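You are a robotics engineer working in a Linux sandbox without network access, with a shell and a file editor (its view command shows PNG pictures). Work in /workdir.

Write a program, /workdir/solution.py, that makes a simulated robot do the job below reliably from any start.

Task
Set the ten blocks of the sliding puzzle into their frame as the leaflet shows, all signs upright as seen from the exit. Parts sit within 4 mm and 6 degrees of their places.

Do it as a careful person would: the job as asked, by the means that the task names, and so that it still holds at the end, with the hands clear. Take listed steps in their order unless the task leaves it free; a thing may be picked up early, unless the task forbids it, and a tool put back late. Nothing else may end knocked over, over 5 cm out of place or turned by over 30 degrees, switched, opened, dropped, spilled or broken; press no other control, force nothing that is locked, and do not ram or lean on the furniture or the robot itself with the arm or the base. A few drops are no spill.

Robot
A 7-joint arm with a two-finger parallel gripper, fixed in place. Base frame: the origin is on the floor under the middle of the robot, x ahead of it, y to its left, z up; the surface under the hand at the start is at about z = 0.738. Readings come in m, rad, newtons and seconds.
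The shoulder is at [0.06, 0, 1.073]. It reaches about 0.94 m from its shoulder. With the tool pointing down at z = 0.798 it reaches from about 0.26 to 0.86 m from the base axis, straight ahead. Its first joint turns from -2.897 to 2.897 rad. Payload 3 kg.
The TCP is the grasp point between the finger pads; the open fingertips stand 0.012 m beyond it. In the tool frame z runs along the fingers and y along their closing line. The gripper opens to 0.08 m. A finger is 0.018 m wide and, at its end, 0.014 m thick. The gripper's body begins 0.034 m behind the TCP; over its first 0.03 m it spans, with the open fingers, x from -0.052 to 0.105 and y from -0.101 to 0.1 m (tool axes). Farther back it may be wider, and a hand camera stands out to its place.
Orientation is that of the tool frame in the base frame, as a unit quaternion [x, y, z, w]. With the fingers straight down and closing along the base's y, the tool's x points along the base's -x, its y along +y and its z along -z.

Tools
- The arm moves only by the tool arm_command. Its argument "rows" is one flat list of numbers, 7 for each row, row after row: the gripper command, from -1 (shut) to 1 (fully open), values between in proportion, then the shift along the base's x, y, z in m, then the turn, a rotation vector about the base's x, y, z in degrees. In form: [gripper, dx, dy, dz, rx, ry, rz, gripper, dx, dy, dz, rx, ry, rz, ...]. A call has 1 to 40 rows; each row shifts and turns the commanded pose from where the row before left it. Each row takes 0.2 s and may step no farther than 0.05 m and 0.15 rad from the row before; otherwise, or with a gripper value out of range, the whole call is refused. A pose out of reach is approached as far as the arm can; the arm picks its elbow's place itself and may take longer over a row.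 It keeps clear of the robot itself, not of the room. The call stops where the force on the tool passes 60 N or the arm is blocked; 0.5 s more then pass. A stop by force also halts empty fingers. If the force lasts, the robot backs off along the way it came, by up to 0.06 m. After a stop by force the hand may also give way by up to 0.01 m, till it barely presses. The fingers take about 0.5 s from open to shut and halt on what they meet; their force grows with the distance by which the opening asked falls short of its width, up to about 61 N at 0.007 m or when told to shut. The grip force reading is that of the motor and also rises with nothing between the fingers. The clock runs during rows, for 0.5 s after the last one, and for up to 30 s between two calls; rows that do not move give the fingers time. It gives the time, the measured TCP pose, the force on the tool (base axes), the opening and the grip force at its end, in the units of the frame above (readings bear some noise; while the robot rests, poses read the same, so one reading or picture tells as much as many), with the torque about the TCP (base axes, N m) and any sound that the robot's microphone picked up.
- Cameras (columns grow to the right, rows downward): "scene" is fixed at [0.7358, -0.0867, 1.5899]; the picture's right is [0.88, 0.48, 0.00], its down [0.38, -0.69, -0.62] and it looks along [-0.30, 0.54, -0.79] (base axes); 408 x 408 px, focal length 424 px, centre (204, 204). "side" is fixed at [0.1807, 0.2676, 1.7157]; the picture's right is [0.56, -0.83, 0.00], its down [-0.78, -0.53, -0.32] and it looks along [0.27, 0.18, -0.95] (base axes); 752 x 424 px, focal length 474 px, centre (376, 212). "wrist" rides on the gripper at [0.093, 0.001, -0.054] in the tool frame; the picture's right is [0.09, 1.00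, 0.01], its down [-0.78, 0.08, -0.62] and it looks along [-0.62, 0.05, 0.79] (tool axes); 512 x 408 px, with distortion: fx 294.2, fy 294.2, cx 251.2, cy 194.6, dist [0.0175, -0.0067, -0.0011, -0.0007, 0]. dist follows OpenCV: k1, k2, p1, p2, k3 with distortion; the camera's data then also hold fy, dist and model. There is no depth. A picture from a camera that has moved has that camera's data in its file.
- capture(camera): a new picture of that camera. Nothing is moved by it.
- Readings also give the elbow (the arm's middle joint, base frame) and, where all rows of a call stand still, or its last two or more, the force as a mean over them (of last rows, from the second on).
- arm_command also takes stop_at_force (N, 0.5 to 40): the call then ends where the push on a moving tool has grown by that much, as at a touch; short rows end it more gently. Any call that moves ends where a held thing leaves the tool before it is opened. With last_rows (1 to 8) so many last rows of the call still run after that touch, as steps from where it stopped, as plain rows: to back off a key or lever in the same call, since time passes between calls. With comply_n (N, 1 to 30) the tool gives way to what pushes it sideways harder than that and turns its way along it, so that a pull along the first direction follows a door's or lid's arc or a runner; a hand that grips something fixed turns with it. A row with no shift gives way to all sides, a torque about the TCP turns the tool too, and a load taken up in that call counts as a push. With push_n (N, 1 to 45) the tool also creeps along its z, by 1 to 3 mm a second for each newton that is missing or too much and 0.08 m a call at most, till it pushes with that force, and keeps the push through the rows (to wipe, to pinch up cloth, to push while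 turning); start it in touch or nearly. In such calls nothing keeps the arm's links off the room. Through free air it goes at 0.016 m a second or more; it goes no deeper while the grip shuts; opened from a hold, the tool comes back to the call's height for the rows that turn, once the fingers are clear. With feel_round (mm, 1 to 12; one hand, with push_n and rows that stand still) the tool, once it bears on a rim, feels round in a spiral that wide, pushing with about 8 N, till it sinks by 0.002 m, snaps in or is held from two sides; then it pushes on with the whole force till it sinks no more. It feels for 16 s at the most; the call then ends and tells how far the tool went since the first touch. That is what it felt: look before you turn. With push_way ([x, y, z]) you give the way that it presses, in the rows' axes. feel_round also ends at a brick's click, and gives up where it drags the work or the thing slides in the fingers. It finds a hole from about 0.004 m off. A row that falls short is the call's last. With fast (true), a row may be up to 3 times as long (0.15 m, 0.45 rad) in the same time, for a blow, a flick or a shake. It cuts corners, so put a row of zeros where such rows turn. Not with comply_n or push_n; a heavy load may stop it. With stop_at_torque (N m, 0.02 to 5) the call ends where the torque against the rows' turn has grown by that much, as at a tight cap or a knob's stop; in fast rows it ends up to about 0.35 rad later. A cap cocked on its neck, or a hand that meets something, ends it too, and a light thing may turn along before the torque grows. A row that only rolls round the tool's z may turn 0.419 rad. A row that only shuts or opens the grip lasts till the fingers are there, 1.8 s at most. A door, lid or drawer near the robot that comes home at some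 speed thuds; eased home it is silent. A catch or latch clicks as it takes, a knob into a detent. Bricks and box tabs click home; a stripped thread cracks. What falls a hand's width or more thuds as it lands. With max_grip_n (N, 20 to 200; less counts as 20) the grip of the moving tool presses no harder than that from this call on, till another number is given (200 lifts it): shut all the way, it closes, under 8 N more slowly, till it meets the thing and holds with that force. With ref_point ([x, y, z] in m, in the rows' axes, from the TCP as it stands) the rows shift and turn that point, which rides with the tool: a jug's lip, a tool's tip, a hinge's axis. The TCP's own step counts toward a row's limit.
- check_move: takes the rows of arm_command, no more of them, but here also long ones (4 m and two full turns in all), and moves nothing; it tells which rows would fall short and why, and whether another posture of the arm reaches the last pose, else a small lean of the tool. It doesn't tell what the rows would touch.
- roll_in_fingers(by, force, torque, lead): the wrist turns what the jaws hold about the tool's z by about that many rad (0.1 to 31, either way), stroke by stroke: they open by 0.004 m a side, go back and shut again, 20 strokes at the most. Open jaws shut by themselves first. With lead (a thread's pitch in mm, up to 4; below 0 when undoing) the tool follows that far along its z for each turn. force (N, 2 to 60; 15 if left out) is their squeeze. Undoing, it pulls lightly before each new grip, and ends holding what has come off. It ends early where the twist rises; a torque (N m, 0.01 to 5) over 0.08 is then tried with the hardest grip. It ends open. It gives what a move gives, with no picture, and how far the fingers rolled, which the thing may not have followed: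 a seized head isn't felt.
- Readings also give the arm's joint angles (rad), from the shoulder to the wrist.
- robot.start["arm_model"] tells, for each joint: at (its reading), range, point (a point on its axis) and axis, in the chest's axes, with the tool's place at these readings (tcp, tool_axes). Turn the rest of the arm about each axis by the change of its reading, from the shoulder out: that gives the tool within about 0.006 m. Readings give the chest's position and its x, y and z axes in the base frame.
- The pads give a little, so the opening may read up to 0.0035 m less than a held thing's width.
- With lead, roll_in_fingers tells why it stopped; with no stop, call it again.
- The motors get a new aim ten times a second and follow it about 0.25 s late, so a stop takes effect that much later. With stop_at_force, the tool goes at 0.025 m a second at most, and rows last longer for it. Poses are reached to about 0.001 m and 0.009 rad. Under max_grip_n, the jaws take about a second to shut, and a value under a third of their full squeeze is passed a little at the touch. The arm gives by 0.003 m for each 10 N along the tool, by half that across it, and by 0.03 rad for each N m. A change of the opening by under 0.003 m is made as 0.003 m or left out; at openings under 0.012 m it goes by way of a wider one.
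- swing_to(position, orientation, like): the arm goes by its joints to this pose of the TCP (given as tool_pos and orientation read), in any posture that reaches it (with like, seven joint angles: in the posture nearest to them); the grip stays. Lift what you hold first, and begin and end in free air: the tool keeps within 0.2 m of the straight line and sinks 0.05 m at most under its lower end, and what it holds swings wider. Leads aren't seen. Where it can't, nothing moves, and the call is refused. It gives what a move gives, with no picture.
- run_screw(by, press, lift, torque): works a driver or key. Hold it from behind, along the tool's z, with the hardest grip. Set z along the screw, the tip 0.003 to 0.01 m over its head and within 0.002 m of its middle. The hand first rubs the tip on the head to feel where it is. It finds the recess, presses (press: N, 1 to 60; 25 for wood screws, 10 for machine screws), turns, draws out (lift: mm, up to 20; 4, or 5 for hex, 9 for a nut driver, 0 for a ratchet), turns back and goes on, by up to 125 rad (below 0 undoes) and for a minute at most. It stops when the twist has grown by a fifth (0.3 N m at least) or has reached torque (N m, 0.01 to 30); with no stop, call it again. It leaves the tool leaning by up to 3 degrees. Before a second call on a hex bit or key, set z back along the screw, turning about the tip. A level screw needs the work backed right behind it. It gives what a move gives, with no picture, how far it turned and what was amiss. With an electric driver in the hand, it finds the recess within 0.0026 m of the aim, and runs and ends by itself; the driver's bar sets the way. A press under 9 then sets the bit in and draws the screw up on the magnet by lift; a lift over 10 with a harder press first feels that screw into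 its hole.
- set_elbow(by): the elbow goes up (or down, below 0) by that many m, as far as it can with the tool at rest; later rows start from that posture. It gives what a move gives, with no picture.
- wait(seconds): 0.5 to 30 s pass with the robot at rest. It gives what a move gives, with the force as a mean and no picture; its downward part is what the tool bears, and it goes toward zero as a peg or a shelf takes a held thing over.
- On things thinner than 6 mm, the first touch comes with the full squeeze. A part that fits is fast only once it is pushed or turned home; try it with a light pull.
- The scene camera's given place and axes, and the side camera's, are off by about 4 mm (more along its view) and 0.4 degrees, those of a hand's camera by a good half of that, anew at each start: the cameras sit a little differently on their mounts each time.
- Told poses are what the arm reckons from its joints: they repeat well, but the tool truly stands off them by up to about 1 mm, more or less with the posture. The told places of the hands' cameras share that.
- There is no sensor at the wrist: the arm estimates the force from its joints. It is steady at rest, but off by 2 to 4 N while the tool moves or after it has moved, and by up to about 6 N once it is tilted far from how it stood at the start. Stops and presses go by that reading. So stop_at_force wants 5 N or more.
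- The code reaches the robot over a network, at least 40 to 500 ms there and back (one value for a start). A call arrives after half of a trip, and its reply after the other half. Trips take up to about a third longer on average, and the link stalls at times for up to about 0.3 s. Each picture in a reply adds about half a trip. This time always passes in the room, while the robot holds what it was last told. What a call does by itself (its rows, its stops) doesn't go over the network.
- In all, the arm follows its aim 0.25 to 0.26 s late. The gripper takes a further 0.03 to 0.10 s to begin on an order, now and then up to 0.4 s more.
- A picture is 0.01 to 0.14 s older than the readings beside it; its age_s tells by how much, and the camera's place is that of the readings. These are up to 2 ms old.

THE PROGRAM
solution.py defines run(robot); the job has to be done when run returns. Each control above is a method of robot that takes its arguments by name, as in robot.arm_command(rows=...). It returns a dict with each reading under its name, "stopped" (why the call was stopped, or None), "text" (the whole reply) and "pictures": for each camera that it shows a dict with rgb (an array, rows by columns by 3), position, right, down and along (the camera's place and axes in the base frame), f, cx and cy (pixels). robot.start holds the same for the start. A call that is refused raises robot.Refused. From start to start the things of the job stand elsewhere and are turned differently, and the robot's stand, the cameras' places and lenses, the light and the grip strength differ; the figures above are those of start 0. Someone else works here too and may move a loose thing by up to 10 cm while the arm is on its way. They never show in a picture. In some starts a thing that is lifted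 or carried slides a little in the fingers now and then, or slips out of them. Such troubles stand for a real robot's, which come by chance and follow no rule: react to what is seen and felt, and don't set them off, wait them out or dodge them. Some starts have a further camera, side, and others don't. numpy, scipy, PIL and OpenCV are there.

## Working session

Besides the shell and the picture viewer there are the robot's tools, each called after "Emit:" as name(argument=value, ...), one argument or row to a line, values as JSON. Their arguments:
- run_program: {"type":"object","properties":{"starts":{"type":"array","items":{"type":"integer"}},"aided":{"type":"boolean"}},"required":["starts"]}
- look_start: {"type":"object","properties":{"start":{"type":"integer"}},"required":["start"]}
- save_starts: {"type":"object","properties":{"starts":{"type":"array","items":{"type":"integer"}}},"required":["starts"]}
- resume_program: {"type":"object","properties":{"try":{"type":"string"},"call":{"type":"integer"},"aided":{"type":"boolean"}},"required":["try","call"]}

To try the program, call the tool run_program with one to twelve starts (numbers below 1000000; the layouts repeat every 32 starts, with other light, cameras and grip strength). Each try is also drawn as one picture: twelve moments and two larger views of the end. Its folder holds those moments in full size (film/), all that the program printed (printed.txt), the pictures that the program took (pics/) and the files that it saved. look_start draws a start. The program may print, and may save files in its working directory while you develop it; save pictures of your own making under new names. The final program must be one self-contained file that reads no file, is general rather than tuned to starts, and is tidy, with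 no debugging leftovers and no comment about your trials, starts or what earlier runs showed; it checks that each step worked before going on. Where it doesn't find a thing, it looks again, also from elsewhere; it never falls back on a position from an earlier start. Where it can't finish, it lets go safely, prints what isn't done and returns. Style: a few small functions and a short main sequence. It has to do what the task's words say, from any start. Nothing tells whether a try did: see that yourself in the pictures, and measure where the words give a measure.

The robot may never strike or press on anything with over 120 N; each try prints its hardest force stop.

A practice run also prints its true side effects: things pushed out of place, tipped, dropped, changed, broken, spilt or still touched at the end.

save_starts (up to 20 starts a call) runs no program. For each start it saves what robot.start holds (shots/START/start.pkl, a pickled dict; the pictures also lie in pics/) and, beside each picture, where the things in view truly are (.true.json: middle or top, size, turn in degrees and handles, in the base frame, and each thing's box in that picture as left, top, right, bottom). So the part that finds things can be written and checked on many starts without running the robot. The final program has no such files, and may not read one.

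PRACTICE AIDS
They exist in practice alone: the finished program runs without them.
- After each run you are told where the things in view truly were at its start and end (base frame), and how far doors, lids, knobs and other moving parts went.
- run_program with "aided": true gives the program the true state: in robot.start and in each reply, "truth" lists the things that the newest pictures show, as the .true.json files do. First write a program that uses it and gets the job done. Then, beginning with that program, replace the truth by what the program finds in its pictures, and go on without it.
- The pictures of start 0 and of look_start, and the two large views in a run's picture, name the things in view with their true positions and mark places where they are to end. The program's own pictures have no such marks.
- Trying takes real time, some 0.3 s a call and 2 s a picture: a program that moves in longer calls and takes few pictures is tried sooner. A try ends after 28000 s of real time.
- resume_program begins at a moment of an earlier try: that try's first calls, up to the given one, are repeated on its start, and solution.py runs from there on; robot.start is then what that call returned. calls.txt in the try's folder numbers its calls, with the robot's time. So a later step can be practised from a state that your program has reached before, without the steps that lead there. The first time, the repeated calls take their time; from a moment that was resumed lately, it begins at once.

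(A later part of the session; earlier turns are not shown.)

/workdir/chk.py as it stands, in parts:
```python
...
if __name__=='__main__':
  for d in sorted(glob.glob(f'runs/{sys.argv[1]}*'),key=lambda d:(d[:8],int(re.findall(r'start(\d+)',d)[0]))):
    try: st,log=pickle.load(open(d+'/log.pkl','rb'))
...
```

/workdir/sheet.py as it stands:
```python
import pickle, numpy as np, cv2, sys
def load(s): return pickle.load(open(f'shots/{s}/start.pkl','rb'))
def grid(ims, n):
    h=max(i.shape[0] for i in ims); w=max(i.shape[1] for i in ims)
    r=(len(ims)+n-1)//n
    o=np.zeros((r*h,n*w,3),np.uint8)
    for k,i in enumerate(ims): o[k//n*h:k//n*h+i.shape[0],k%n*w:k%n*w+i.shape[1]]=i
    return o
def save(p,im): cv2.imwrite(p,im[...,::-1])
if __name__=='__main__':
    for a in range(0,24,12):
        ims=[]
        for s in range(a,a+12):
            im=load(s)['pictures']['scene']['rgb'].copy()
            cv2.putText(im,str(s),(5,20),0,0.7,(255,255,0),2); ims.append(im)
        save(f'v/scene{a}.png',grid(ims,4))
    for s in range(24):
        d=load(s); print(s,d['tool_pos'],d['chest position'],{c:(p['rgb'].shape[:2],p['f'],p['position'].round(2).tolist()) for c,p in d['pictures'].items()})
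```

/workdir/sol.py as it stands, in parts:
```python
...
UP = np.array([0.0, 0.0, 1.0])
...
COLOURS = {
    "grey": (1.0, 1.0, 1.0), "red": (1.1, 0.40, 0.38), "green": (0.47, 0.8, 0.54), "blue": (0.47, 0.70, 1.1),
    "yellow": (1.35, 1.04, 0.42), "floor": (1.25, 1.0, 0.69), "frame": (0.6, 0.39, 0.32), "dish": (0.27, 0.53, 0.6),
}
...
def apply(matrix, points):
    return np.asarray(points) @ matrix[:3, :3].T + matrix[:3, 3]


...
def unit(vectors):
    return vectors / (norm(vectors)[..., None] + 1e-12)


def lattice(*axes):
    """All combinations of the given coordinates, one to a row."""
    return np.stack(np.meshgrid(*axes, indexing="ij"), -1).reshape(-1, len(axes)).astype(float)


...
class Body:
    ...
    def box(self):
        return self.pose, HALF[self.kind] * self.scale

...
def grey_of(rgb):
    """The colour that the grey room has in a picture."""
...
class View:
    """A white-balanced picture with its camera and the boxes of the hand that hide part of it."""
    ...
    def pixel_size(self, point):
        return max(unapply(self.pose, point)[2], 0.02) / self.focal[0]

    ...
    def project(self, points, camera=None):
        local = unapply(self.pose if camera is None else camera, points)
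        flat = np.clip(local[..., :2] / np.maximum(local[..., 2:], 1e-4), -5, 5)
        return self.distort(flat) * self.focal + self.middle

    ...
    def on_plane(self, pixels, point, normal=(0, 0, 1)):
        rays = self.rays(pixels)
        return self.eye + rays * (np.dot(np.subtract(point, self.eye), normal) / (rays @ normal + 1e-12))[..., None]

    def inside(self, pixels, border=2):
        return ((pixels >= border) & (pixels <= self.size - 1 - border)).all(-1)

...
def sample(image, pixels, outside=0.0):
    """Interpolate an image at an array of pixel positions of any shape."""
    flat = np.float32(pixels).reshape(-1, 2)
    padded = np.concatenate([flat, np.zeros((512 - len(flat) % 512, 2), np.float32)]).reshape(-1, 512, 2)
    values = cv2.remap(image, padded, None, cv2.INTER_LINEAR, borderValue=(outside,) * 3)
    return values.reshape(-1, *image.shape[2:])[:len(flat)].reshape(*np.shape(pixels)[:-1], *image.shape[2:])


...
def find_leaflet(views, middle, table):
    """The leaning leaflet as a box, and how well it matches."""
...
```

Emit:
run_program(
  starts=[110,115,118,119,128,129,130,131,132,133,134,135],
  aided=true,
)

```text
start 110: the program ran to its end; ended at 519 s after 230 calls; force stops 0; side effects: none; picture: runs/025_start110/film.png
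truly, at the start (base frame, m): puzzle frame middle [0.552, 0.544, 0.753], turned -126.0 degrees; big red block middle [0.663, 0.411, 0.754], turned 32.0 degrees; wide green block middle [0.269, 0.633, 0.754], turned -73.0 degrees; long blue block middle [0.715, 0.522, 0.754], turned 82.0 degrees; long blue block middle [0.399, 0.556, 0.754], turned 112.0 degrees; long blue block middle [0.497, 0.344, 0.754], turned -177.0 degrees; long blue block middle [0.506, 0.441, 0.754], turned -40.0 degrees; small yellow block middle [0.567, 0.388, 0.754], turned -59.0 degrees; small yellow block middle [0.33, 0.465, 0.754], turned 103.0 degrees; small yellow block middle [0.544, 0.267, 0.754], turned -143.0 degrees; small yellow block middle [0.326, 0.717, 0.754], turned -3.0 degrees
truly, at the end (base frame, m): puzzle frame middle [0.552, 0.544, 0.753], turned -126.0 degrees; big red block middle [0.586, 0.521, 0.764], turned -126.0 degrees; wide green block middle [0.553, 0.544, 0.764], turned -126.0 degrees; long blue block middle [0.518, 0.518, 0.764], turned -126.0 degrees; long blue block middle [0.609, 0.553, 0.764], turned -126.0 degrees; long blue block middle [0.561, 0.487, 0.764], turned -126.0 degrees; long blue block middle [0.565, 0.585, 0.764], turned -126.0 degrees; small yellow block middle [0.522, 0.551, 0.764], turned -127.0 degrees; small yellow block middle [0.486, 0.542, 0.764], turned -126.0 degrees; small yellow block middle [0.539, 0.57, 0.764], turned -127.0 degrees; small yellow block middle [0.532, 0.609, 0.764], turned -126.0 degrees; leaflet middle [0.689, 0.727, 0.877], turned -40.0 degrees; small tea glass middle [0.759, 0.448, 0.772], turned 17.0 degrees; small tea glass middle [0.862, 0.429, 0.772], turned -25.0 degrees; drip dish middle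 [0.75, 0.23, 0.755], turned -49.0 degrees; small tea glass middle [0.888, 0.305, 0.772], turned -12.0 degrees
All ten blocks are in their places.

start 115: the program ran to its end; ended at 470 s after 254 calls; force stops 0; side effects: none; picture: runs/025_start115/film.png
truly, at the start (base frame, m): puzzle frame middle [0.108, 0.669, 0.757], turned -74.0 degrees; big red block middle [-0.143, 0.778, 0.758], turned 157.0 degrees; wide green block middle [0.136, 0.525, 0.758], turned -175.0 degrees; long blue block middle [0.233, 0.561, 0.758], turned -35.0 degrees; long blue block middle [0.027, 0.524, 0.758], turned -58.0 degrees; long blue block middle [-0.092, 0.666, 0.758], turned 176.0 degrees; long blue block middle [0.336, 0.579, 0.758], turned -19.0 degrees; small yellow block middle [0.232, 0.434, 0.758], turned -41.0 degrees; small yellow block middle [-0.02, 0.794, 0.758], turned 23.0 degrees; small yellow block middle [-0.142, 0.6, 0.758], turned 42.0 degrees; small yellow block middle [0.099, 0.437, 0.758], turned 32.0 degrees; drip dish middle [0.47, 0.551, 0.758], turned -50.0 degrees
truly, at the end (base frame, m): puzzle frame middle [0.109, 0.669, 0.757], turned -74.0 degrees; big red block middle [0.154, 0.683, 0.769], turned -74.0 degrees; wide green block middle [0.109, 0.669, 0.769], turned -73.0 degrees; long blue block middle [0.082, 0.71, 0.769], turned -74.0 degrees; long blue block middle [0.141, 0.728, 0.769], turned -74.0 degrees; long blue block middle [0.167, 0.638, 0.769], turned -73.0 degrees; long blue block middle [0.108, 0.619, 0.769], turned -73.0 degrees; small yellow block middle [0.084, 0.644, 0.769], turned -74.0 degrees; small yellow block middle [0.062, 0.606, 0.769], turned -74.0 degrees; small yellow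 block middle [0.075, 0.674, 0.769], turned -73.0 degrees; small yellow block middle [0.038, 0.697, 0.769], turned -74.0 degrees; leaflet middle [0.16, 0.933, 0.876], turned -6.0 degrees; small tea glass middle [0.413, 0.793, 0.773], turned 13.0 degrees; small tea glass middle [0.471, 0.719, 0.773], turned 34.0 degrees; drip dish middle [0.47, 0.551, 0.758], turned -50.0 degrees; small tea glass middle [0.55, 0.719, 0.773], turned 5.0 degrees
Setback: the blue block slipped out of the fingers.
All ten blocks are in their places.

start 118: the program ran to its end; ended at 444 s after 207 calls; force stops 0; side effects: none; picture: runs/025_start118/film.png
truly, at the start (base frame, m): puzzle frame middle [0.65, -0.008, 0.741], turned -83.0 degrees; big red block middle [0.777, -0.232, 0.742], turned 108.0 degrees; wide green block middle [0.712, 0.261, 0.742], turned -68.0 degrees; long blue block middle [0.667, -0.194, 0.742], turned -50.0 degrees; long blue block middle [0.786, 0.065, 0.742], turned -17.0 degrees; long blue block middle [0.506, 0.075, 0.742], turned 101.0 degrees; long blue block middle [0.529, -0.027, 0.742], turned 14.0 degrees; small yellow block middle [0.747, 0.101, 0.742], turned -90.0 degrees; small yellow block middle [0.559, -0.229, 0.742], turned -98.0 degrees; small yellow block middle [0.803, 0.232, 0.742], turned -59.0 degrees; small yellow block middle [0.504, 0.131, 0.742], turned 0.0 degrees
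truly, at the end (base frame, m): puzzle frame middle [0.651, -0.009, 0.741], turned -83.0 degrees; big red block middle [0.692, -0.003, 0.752], turned -83.0 degrees; wide green block middle [0.652, -0.007, 0.752], turned -83.0 degrees; long blue block middle [0.643, -0.051, 0.752], turned -83.0 degrees; long blue block middle [0.688, 0.038, 0.752], turned -83.0 degrees; long blue block middle [0.633, 0.032, 0.752], turned -83.0 degrees; long blue block middle [0.698, -0.045, 0.752], turned -83.0 degrees; small yellow block middle [0.623, 0.002, 0.752], turned -83.0 degrees; small yellow block middle [0.602, -0.056, 0.752], turned -83.0 degrees; small yellow block middle [0.591, 0.026, 0.752], turned -83.0 degrees; small yellow block middle [0.626, -0.026, 0.752], turned -83.0 degrees; leaflet middle [0.949, 0.006, 0.863], turned -91.0 degrees; small tea glass middle [0.817, -0.321, 0.759], turned -45.0 degrees; drip dish middle [0.611, -0.363, 0.743], turned -36.0 degrees; small tea glass middle [0.785, -0.394, 0.759], turned -93.0 degrees
All ten blocks are in their places.

start 119: the program ran to its end; ended at 431 s after 232 calls; force stops 0; side effects: none; picture: runs/025_start119/film.png
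truly, at the start (base frame, m): puzzle frame middle [0.527, 0.435, 0.752], turned -21.0 degrees; big red block middle [0.336, 0.396, 0.753], turned -135.0 degrees; wide green block middle [0.618, 0.221, 0.753], turned 80.0 degrees; long blue block middle [0.762, 0.333, 0.753], turned 29.0 degrees; long blue block middle [0.604, 0.332, 0.753], turned -62.0 degrees; long blue block middle [0.552, 0.595, 0.753], turned -172.0 degrees; long blue block middle [0.693, 0.374, 0.753], turned 146.0 degrees; small yellow block middle [0.61, 0.124, 0.753], turned -81.0 degrees; small yellow block middle [0.45, 0.653, 0.753], turned -46.0 degrees; small yellow block middle [0.327, 0.468, 0.753], turned -179.0 degrees; small yellow block middle [0.441, 0.23, 0.753], turned -19.0 degrees
truly, at the end (base frame, m): puzzle frame middle [0.528, 0.435, 0.752], turned -22.0 degrees; big red block middle [0.542, 0.472, 0.762], turned -22.0 degrees; wide green block middle [0.527, 0.435, 0.762], turned -21.0 degrees; long blue block middle [0.561, 0.409, 0.762], turned -22.0 degrees; long blue block middle [0.581, 0.458, 0.762], turned -22.0 degrees; long blue block middle [0.485, 0.438, 0.762], turned -21.0 degrees; long blue block middle [0.505, 0.487, 0.762], turned -22.0 degrees; small yellow block middle [0.546, 0.371, 0.762], turned -21.0 degrees; small yellow block middle [0.505, 0.415, 0.762], turned -23.0 degrees; small yellow block middle [0.53, 0.405, 0.762], turned -22.0 degrees; small yellow block middle [0.471, 0.401, 0.762], turned -21.0 degrees; leaflet middle [0.74, 0.632, 0.871], turned -44.0 degrees; small tea glass middle [0.848, 0.359, 0.771], turned -66.0 degrees; drip dish middle [0.734, 0.146, 0.754], turned -52.0 degrees; small tea glass middle [0.886, 0.277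, 0.771], turned -44.0 degrees; small tea glass middle [0.902, 0.203, 0.771], turned -51.0 degrees
All ten blocks are in their places.

start 128: the program ran to its end; ended at 495 s after 240 calls; force stops 0; side effects: none; picture: runs/025_start128/film.png
truly, at the start (base frame, m): puzzle frame middle [0.53, 0.399, 0.747], turned -27.0 degrees; big red block middle [0.407, 0.285, 0.748], turned -139.0 degrees; wide green block middle [0.373, 0.687, 0.748], turned 43.0 degrees; long blue block middle [0.443, 0.579, 0.748], turned -130.0 degrees; long blue block middle [0.538, 0.543, 0.748], turned -29.0 degrees; long blue block middle [0.304, 0.285, 0.748], turned -143.0 degrees; long blue block middle [0.329, 0.474, 0.748], turned -162.0 degrees; small yellow block middle [0.543, 0.226, 0.748], turned -45.0 degrees; small yellow block middle [0.707, 0.426, 0.748], turned -98.0 degrees; small yellow block middle [0.611, 0.187, 0.748], turned 27.0 degrees; small yellow block middle [0.674, 0.473, 0.748], turned 42.0 degrees; drip dish middle [0.742, 0.16, 0.748], turned -78.0 degrees
truly, at the end (base frame, m): puzzle frame middle [0.532, 0.402, 0.747], turned -27.0 degrees; big red block middle [0.552, 0.441, 0.758], turned -27.0 degrees; wide green block middle [0.531, 0.403, 0.758], turned -27.0 degrees; long blue block middle [0.513, 0.461, 0.758], turned -27.0 degrees; long blue block middle [0.486, 0.411, 0.758], turned -27.0 degrees; long blue block middle [0.565, 0.37, 0.758], turned -27.0 degrees; long blue block middle [0.591, 0.421, 0.758], turned -27.0 degrees; small yellow block middle [0.506, 0.382, 0.758], turned -26.0 degrees; small yellow block middle [0.466, 0.371, 0.758], turned -27.0 degrees; small yellow block middle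 [0.532, 0.371, 0.758], turned -26.0 degrees; small yellow block middle [0.545, 0.331, 0.758], turned -27.0 degrees; leaflet middle [0.772, 0.594, 0.871], turned -51.0 degrees; small tea glass middle [0.867, 0.316, 0.768], turned 0.0 degrees; drip dish middle [0.742, 0.16, 0.748], turned -78.0 degrees; small tea glass middle [0.884, 0.224, 0.768], turned -51.0 degrees; small tea glass middle [0.902, 0.142, 0.768], turned -24.0 degrees
Setback: the red block is not where it was.
All ten blocks are in their places.

start 129: the program ran to its end; ended at 403 s after 217 calls; force stops 0; side effects: none; picture: runs/025_start129/film.png
truly, at the start (base frame, m): puzzle frame middle [0.504, 0.15, 0.758], turned -91.0 degrees; big red block middle [0.562, 0.359, 0.759], turned -54.0 degrees; wide green block middle [0.656, 0.461, 0.759], turned 0.0 degrees; long blue block middle [0.84, 0.355, 0.759], turned -113.0 degrees; long blue block middle [0.655, 0.196, 0.759], turned 112.0 degrees; long blue block middle [0.788, 0.497, 0.759], turned 144.0 degrees; long blue block middle [0.837, 0.126, 0.759], turned 158.0 degrees; small yellow block middle [0.747, 0.397, 0.759], turned -79.0 degrees; small yellow block middle [0.777, 0.122, 0.759], turned -119.0 degrees; small yellow block middle [0.732, 0.262, 0.759], turned -144.0 degrees; small yellow block middle [0.685, 0.372, 0.759], turned -13.0 degrees; room door lever middle [0.179, 0.693, 1.03], turned to -0.0 degrees (shut 0.0, open 40.0); room door middle [-0.11, 0.693, 1.008], turned to 0.0 degrees (shut 0.0, open 100.0)
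truly, at the end (base frame, m): puzzle frame middle [0.505, 0.15, 0.758], turned -91.0 degrees; big red block middle [0.547, 0.15, 0.769], turned -91.0 degrees; wide green block middle [0.506, 0.151, 0.769], turned -91.0 degrees; long blue block middle [0.493, 0.193, 0.769], turned -90.0 degrees; long blue block middle [0.548, 0.192, 0.769], turned -91.0 degrees; long blue block middle [0.491, 0.108, 0.769], turned -91.0 degrees; long blue block middle [0.546, 0.107, 0.769], turned -91.0 degrees; small yellow block middle [0.449, 0.108, 0.769], turned -91.0 degrees; small yellow block middle [0.478, 0.137, 0.769], turned -91.0 degrees; small yellow block middle [0.451, 0.193, 0.769], turned -91.0 degrees; small yellow block middle [0.478, 0.165, 0.769], turned -91.0 degrees; small tea glass middle [0.814, -0.035, 0.777], turned -106.0 degrees; drip dish middle [0.72, -0.156, 0.76], turned -104.0 degrees; small tea glass middle [0.88, -0.111, 0.777], turned -117.0 degrees; leaflet middle [1.01, 0.196, 0.875], turned -90.0 degrees
truly, parts that move: room door lever turns from 0 (shut) to 40 (open) degrees: -0 at the start, -0 to -0 on the way, -0 at the end; room door turns from 0 (shut) to 100 (open) degrees: 0 at the start, 0 to 0 on the way, 0 at the end
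All ten blocks are in their places.

start 130: the program ran to its end; ended at 509 s after 295 calls; force stops 0; side effects: none; picture: runs/025_start130/film.png
truly, at the start (base frame, m): puzzle frame middle [0.676, -0.174, 0.741], turned -108.0 degrees; big red block middle [0.611, -0.001, 0.742], turned -138.0 degrees; wide green block middle [0.815, -0.086, 0.742], turned -77.0 degrees; long blue block middle [0.534, -0.392, 0.742], turned 120.0 degrees; long blue block middle [0.785, -0.333, 0.742], turned 150.0 degrees; long blue block middle [0.801, 0.024, 0.742], turned 68.0 degrees; long blue block middle [0.83, -0.228, 0.742], turned -19.0 degrees; small yellow block middle [0.651, 0.132, 0.742], turned -174.0 degrees; small yellow block middle [0.508, -0.196, 0.742], turned -85.0 degrees; small yellow block middle [0.487, -0.139, 0.742], turned 71.0 degrees; small yellow block middle [0.552, -0.31, 0.742], turned 7.0 degrees; drip dish middle [0.629, -0.52, 0.742], turned -132.0 degrees
truly, at the end (base frame, m): puzzle frame middle [0.677, -0.175, 0.741], turned -109.0 degrees; big red block middle [0.722, -0.189, 0.752], turned -109.0 degrees; wide green block middle [0.679, -0.174, 0.752], turned -109.0 degrees; long blue block middle [0.706, -0.234, 0.752], turned -109.0 degrees; long blue block middle [0.679, -0.126, 0.752], turned -109.0 degrees; long blue block middle [0.736, -0.146, 0.752], turned -109.0 degrees; long blue block middle [0.648, -0.215, 0.752], turned -109.0 degrees; small yellow block middle [0.603, -0.199, 0.752], turned -109.0 degrees; small yellow block middle [0.642, -0.18, 0.752], turned -111.0 degrees; small yellow block middle [0.635, -0.111, 0.752], turned -109.0 degrees; small yellow block middle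 [0.652, -0.151, 0.752], turned -108.0 degrees; leaflet middle [0.974, -0.159, 0.854], turned -93.0 degrees; small tea glass middle [0.851, -0.446, 0.761], turned -70.0 degrees; drip dish middle [0.629, -0.52, 0.742], turned -132.0 degrees; small tea glass middle [0.829, -0.535, 0.761], turned -74.0 degrees
Setback: the blue block slipped out of the fingers.
Setback: the blue block is not where it was.
Setback: the blue block is not where it was.
Setback: the blue block slipped out of the fingers.
All ten blocks are in their places.

start 131: the program ran to its end; ended at 422 s after 246 calls; force stops 0; side effects: none; picture: runs/025_start131/film.png
truly, at the start (base frame, m): puzzle frame middle [0.521, 0.539, 0.748], turned -54.0 degrees; big red block middle [0.397, 0.757, 0.749], turned -153.0 degrees; wide green block middle [0.602, 0.34, 0.749], turned 39.0 degrees; long blue block middle [0.335, 0.599, 0.749], turned -29.0 degrees; long blue block middle [0.57, 0.392, 0.749], turned -54.0 degrees; long blue block middle [0.336, 0.481, 0.749], turned -74.0 degrees; long blue block middle [0.409, 0.616, 0.749], turned -144.0 degrees; small yellow block middle [0.29, 0.379, 0.749], turned -10.0 degrees; small yellow block middle [0.677, 0.485, 0.749], turned -131.0 degrees; small yellow block middle [0.265, 0.693, 0.749], turned 155.0 degrees; small yellow block middle [0.698, 0.366, 0.749], turned -58.0 degrees
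truly, at the end (base frame, m): puzzle frame middle [0.521, 0.54, 0.748], turned -54.0 degrees; big red block middle [0.558, 0.568, 0.76], turned -54.0 degrees; wide green block middle [0.521, 0.54, 0.76], turned -54.0 degrees; long blue block middle [0.531, 0.606, 0.76], turned -54.0 degrees; long blue block middle [0.538, 0.493, 0.76], turned -54.0 degrees; long blue block middle [0.588, 0.53, 0.76], turned -54.0 degrees; long blue block middle [0.481, 0.568, 0.76], turned -54.0 degrees; small yellow block middle [0.505, 0.509, 0.76], turned -55.0 degrees; small yellow block middle [0.442, 0.541, 0.76], turned -54.0 degrees; small yellow block middle [0.5, 0.465, 0.76], turned -54.0 degrees; small yellow block middle [0.487, 0.534, 0.76], turned -54.0 degrees; leaflet middle [0.739, 0.736, 0.866], turned -42.0 degrees; small tea glass middle [0.825, 0.473, 0.767], turned -62.0 degrees; small tea glass middle [0.88, 0.372, 0.767], turned -60.0 degrees
All ten blocks are in their places.

start 132: the program ran to its end; ended at 542 s after 246 calls; force stops 0; side effects: none; picture: runs/025_start132/film.png
truly, at the start (base frame, m): puzzle frame middle [0.15, 0.649, 0.751], turned -96.0 degrees; big red block middle [-0.049, 0.604, 0.751], turned -36.0 degrees; wide green block middle [0.216, 0.35, 0.751], turned -151.0 degrees; long blue block middle [0.104, 0.346, 0.751], turned 173.0 degrees; long blue block middle [0.235, 0.473, 0.751], turned 57.0 degrees; long blue block middle [-0.019, 0.717, 0.751], turned -109.0 degrees; long blue block middle [0.32, 0.535, 0.751], turned 74.0 degrees; small yellow block middle [0.086, 0.796, 0.751], turned -63.0 degrees; small yellow block middle [0.105, 0.473, 0.751], turned -2.0 degrees; small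 yellow block middle [0.361, 0.687, 0.751], turned -161.0 degrees; small yellow block middle [0.345, 0.761, 0.751], turned 97.0 degrees
truly, at the end (base frame, m): puzzle frame middle [0.15, 0.648, 0.751], turned -96.0 degrees; big red block middle [0.193, 0.644, 0.761], turned -96.0 degrees; wide green block middle [0.151, 0.649, 0.761], turned -96.0 degrees; long blue block middle [0.142, 0.692, 0.761], turned -96.0 degrees; long blue block middle [0.188, 0.601, 0.761], turned -96.0 degrees; long blue block middle [0.198, 0.685, 0.761], turned -96.0 degrees; long blue block middle [0.133, 0.607, 0.761], turned -96.0 degrees; small yellow block middle [0.1, 0.696, 0.761], turned -96.0 degrees; small yellow block middle [0.122, 0.637, 0.761], turned -96.0 degrees; small yellow block middle [0.124, 0.665, 0.761], turned -94.0 degrees; small yellow block middle [0.09, 0.612, 0.761], turned -96.0 degrees; leaflet middle [0.223, 0.922, 0.872], turned -7.0 degrees; small tea glass middle [0.486, 0.769, 0.769], turned -20.0 degrees; drip dish middle [0.509, 0.581, 0.751], turned -14.0 degrees; small tea glass middle [0.561, 0.735, 0.769], turned -7.0 degrees
Setback: the blue block is not where it was.
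All ten blocks are in their places.

start 133: the program ran to its end; ended at 345 s after 202 calls; force stops 0; side effects: none; picture: runs/025_start133/film.png
truly, at the start (base frame, m): puzzle frame middle [0.45, 0.543, 0.744], turned -45.0 degrees; big red block middle [0.343, 0.782, 0.745], turned 62.0 degrees; wide green block middle [0.405, 0.723, 0.745], turned 21.0 degrees; long blue block middle [0.585, 0.613, 0.745], turned 102.0 degrees; long blue block middle [0.381, 0.29, 0.745], turned -103.0 degrees; long blue block middle [0.612, 0.436, 0.745], turned -28.0 degrees; long blue block middle [0.176, 0.681, 0.745], turned -160.0 degrees; small yellow block middle [0.291, 0.467, 0.745], turned 99.0 degrees; small yellow block middle [0.509, 0.269, 0.745], turned -116.0 degrees; small yellow block middle [0.553, 0.369, 0.745], turned -143.0 degrees; small yellow block middle [0.323, 0.578, 0.745], turned 61.0 degrees
truly, at the end (base frame, m): puzzle frame middle [0.45, 0.543, 0.744], turned -45.0 degrees; big red block middle [0.48, 0.575, 0.755], turned -45.0 degrees; wide green block middle [0.45, 0.545, 0.755], turned -45.0 degrees; long blue block middle [0.471, 0.504, 0.755], turned -45.0 degrees; long blue block middle [0.511, 0.543, 0.755], turned -45.0 degrees; long blue block middle [0.45, 0.604, 0.755], turned -45.0 degrees; long blue block middle [0.411, 0.564, 0.755], turned -45.0 degrees; small yellow block middle [0.441, 0.474, 0.755], turned -45.0 degrees; small yellow block middle [0.381, 0.535, 0.755], turned -45.0 degrees; small yellow block middle [0.421, 0.535, 0.755], turned -45.0 degrees; small yellow block middle [0.441, 0.514, 0.755], turned -45.0 degrees; leaflet middle [0.662, 0.762, 0.863], turned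 -44.0 degrees; small tea glass middle [0.799, 0.493, 0.763], turned -70.0 degrees; drip dish middle [0.66, 0.265, 0.746], turned -78.0 degrees; small tea glass middle [0.831, 0.391, 0.763], turned -71.0 degrees
All ten blocks are in their places.

start 134: the program ran to its end; ended at 416 s after 218 calls; force stops 0; side effects: none; picture: runs/025_start134/film.png
truly, at the start (base frame, m): puzzle frame middle [0.666, 0.069, 0.752], turned 83.0 degrees; big red block middle [0.635, -0.088, 0.753], turned -25.0 degrees; wide green block middle [0.589, 0.176, 0.753], turned 2.0 degrees; long blue block middle [0.773, 0.225, 0.753], turned -118.0 degrees; long blue block middle [0.486, -0.037, 0.753], turned 178.0 degrees; long blue block middle [0.779, -0.026, 0.753], turned 175.0 degrees; long blue block middle [0.791, -0.134, 0.753], turned -12.0 degrees; small yellow block middle [0.7, 0.3, 0.753], turned -22.0 degrees; small yellow block middle [0.818, 0.105, 0.753], turned 76.0 degrees; small yellow block middle [0.479, 0.139, 0.753], turned -64.0 degrees; small yellow block middle [0.709, -0.112, 0.753], turned 109.0 degrees; drip dish middle [0.63, -0.353, 0.754], turned -50.0 degrees
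truly, at the end (base frame, m): puzzle frame middle [0.666, 0.069, 0.752], turned 83.0 degrees; big red block middle [0.625, 0.074, 0.762], turned 83.0 degrees; wide green block middle [0.665, 0.068, 0.762], turned 83.0 degrees; long blue block middle [0.673, 0.027, 0.762], turned 83.0 degrees; long blue block middle [0.631, 0.114, 0.762], turned 83.0 degrees; long blue block middle [0.621, 0.033, 0.762], turned 83.0 degrees; long blue block middle [0.683, 0.107, 0.762], turned 84.0 degrees; small yellow block middle [0.691, 0.052, 0.762], turned 83.0 degrees; small yellow block middle [0.714, 0.022, 0.762], turned 83.0 degrees; small yellow block middle [0.694, 0.08, 0.762], turned 84.0 degrees; small yellow block middle [0.724, 0.103, 0.762], turned 83.0 degrees; leaflet middle [0.951, 0.073, 0.87], turned -85.0 degrees; small tea glass middle [0.757, -0.207, 0.774], turned -52.0 degrees; small tea glass middle [0.832, -0.294, 0.774], turned -85.0 degrees
All ten blocks are in their places.

start 135: the program ran to its end; ended at 511 s after 250 calls; force stops 0; side effects: none; picture: runs/025_start135/film.png
truly, at the start (base frame, m): puzzle frame middle [0.634, 0.089, 0.741], turned -40.0 degrees; big red block middle [0.672, 0.27, 0.742], turned -49.0 degrees; wide green block middle [0.817, 0.245, 0.742], turned -164.0 degrees; long blue block middle [0.587, 0.311, 0.742], turned -141.0 degrees; long blue block middle [0.783, 0.056, 0.742], turned 152.0 degrees; long blue block middle [0.782, 0.434, 0.742], turned -140.0 degrees; long blue block middle [0.769, 0.328, 0.742], turned 41.0 degrees; small yellow block middle [0.806, 0.167, 0.742], turned -13.0 degrees; small yellow block middle [0.565, 0.214, 0.742], turned -33.0 degrees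; small yellow block middle [0.479, 0.286, 0.742], turned -13.0 degrees; small yellow block middle [0.427, -0.078, 0.742], turned -169.0 degrees; drip dish middle [0.69, -0.2, 0.742], turned -59.0 degrees
truly, at the end (base frame, m): puzzle frame middle [0.634, 0.089, 0.741], turned -40.0 degrees; big red block middle [0.663, 0.124, 0.753], turned -41.0 degrees; wide green block middle [0.634, 0.091, 0.753], turned -40.0 degrees; long blue block middle [0.699, 0.095, 0.753], turned -40.0 degrees; long blue block middle [0.629, 0.153, 0.753], turned -40.0 degrees; long blue block middle [0.66, 0.05, 0.753], turned -40.0 degrees; long blue block middle [0.591, 0.108, 0.753], turned -40.0 degrees; small yellow block middle [0.631, 0.015, 0.753], turned -40.0 degrees; small yellow block middle [0.626, 0.057, 0.753], turned -40.0 degrees; small yellow block middle [0.604, 0.077, 0.753], turned -42.0 degrees; small yellow block middle [0.561, 0.074, 0.753], turned -40.0 degrees; leaflet middle [0.974, 0.164, 0.866], turned -84.0 degrees; small tea glass middle [0.863, -0.123, 0.76], turned -97.0 degrees; drip dish middle [0.69, -0.2, 0.742], turned -59.0 degrees; small tea glass middle [0.846, -0.196, 0.76], turned -89.0 degrees; small tea glass middle [0.826, -0.272, 0.76], turned -86.0 degrees
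All ten blocks are in their places.
```

```bash
cd /workdir && python3 chk.py 025; grep -E "ASIDE" runs/025_start110/dev.txt
```

```text
025_start110 OK 2.3mm 1deg calls 230 cpu 90 t 519 aside 1
     [172] PUSH ('yellow', -0.5, -1)
025_start115 OK 1.9mm 1deg calls 254 cpu 118 t 470 aside 2
     [162] blue slipped [170] search ['blue']
025_start118 OK 2.3mm 0deg calls 207 cpu 80 t 443 aside 0
025_start119 OK 1.7mm 1deg calls 232 cpu 83 t 431 aside 2
025_start128 OK 2.3mm 1deg calls 240 cpu 85 t 495 aside 1
     [51] red is not where it was [105] PUSH ('red', 0, 1.5)
025_start129 OK 1.6mm 1deg calls 217 cpu 75 t 403 aside 1
025_start130 OK 2.3mm 2deg calls 295 cpu 94 t 509 aside 1
     [87] blue slipped [96] search ['blue'] [99] blue is not where it was [107] blue is not where it was [137] blue slipped [145] PUSH ('red', 0, 1.5) [156] PUSH ('green', 0, 0)
025_start131 OK 2.1mm 1deg calls 246 cpu 84 t 422 aside 2
     [186] PUSH ('red', 0, 1.5) [194] examine red
025_start132 OK 1.8mm 2deg calls 246 cpu 86 t 542 aside 2
     [112] blue is not where it was [117] examine blue
025_start133 OK 2.3mm 0deg calls 202 cpu 71 t 345 aside 0
025_start134 OK 1.5mm 1deg calls 218 cpu 76 t 416 aside 1
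025_start135 OK 2.1mm 2deg calls 250 cpu 78 t 511 aside 3
[123] ('blue', 1.5, -0.5) ASIDE blue cost 12.0 tilt -23 depth 10 [0.715 0.521 0.755]
```

```bash
cd /workdir && export OMP_NUM_THREADS=1; for r in 128 130 131; do echo == $r; grep -E "placed|PUSH|direct|ASIDE|STOP" runs/025_start$r/dev.txt | grep -B3 -A1 PUSH | cut -c1-170; done; cat > t_leaf.py <<'E'
"""Rectify the leaflet from the scene/side pictures of runs."""
import sys,glob,json,re,cv2,numpy as np
from multiprocessing import Pool
from sol import *
from sheet import grid,save
def load(f):
    p=json.load(open(f[:-4]+'.json')); p['rgb']=cv2.imread(f)[...,::-1].copy(); return View(p,grey_of(p['rgb']),COLOURS)
def one(d):
    F=sorted(glob.glob(d+'/pics/000_s*.png'))+sorted(glob.glob(d+'/pics/0[01]*_wrist.png'))[1:4]; V=[load(f) for f in F]
    mid=V[0].on_plane(V[0].middle,UP*.74); box,m=find_leaflet(V,mid,.74)
    P=lattice(np.linspace(1,-1,270),np.linspace(-1,1,376),[1])[:,[1,0,2]]*box[1]; W=apply(box[0],P).reshape(270,376,3)
    v=max(V[:-3],key=lambda v:v.inside(v.project(W)).mean()**3*abs(unit(v.eye-box[0][:3,3])@box[0][:3,2])/v.pixel_size(box[0][:3,3])**2)
    im=sample(v.rgb,v.project(W)); im=np.ascontiguousarray(np.clip(im/np.percentile(im,85)*225,0,255).astype(np.uint8)); cv2.putText(im,d.split('start')[1],(330,18),0,.6,(255,0,0),2); return im
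if __name__=='__main__':
    with Pool(2) as p: I=p.map(one,sorted(glob.glob(f'runs/{sys.argv[1]}*')))
    save('v/a.png',grid(I,4))
E
python3 t_leaf.py 025
```

```text
== 128
[86]   placed [[-0.4, 1.9], [-0.3, 2.0]] []
[86] ('blue', -1.5, 1.5) direct cost 0.6 tilt 0 depth 10 [0.442 0.578 0.748]
[102]   placed [[1.4, 2.4], [1.5, 2.9], [0.2, 0.9]] []
[105] PUSH ('red', 0, 1.5)
[113]   placed [[-0.3, 0.6], [1.8, 1.0], [0.4, -1.3]] []
== 130
[127]   placed [[1.4, 0.3], [1.4, 1.0], [0.1, 0.6]] []
[127] ('blue', 1.5, 1.5) direct cost 0.8 tilt -16 depth 11 [ 0.785 -0.333  0.742]
[137]   STOP stopped in row 13: the held thing left the tool; the command [-0.5, -1.0, 1.4]
[145] PUSH ('red', 0, 1.5)
[153]   placed [[-0.5, 0.8], [2.0, 1.4], [0.6, 0.8]] []
[156] PUSH ('green', 0, 0)
[164]   placed [[-0.7, 1.5], [-1.1, 1.5], [0.4, 0.8]] []
== 131
[168]   placed [[-0.8, 0.9], [-1.4, 1.6], [-0.0, 1.4], [0.5, 0.8], [-0.9, -0.8], [0.7, 1.4], [-0.3, 0.8]] []
[168] ('yellow', 0.5, -1) direct cost 5.5 tilt 0 depth 6 [0.29  0.378 0.749]
[183]   placed [[-0.8, 0.9], [-1.1, 1.8], [-0.0, 1.4], [0.5, 0.8], [-0.7, -0.8], [0.3, 2.3], [-0.0, 0.8], [0.2, 1.0]] []
[186] PUSH ('red', 0, 1.5)
[194]   placed [[-0.6, 1.4], [-1.1, 0.5], [0.0, 1.5], [-0.5, -1.1], [0.8, 1.9], [0.3, 0.4], [0.6, 0.5]] ['red']
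```

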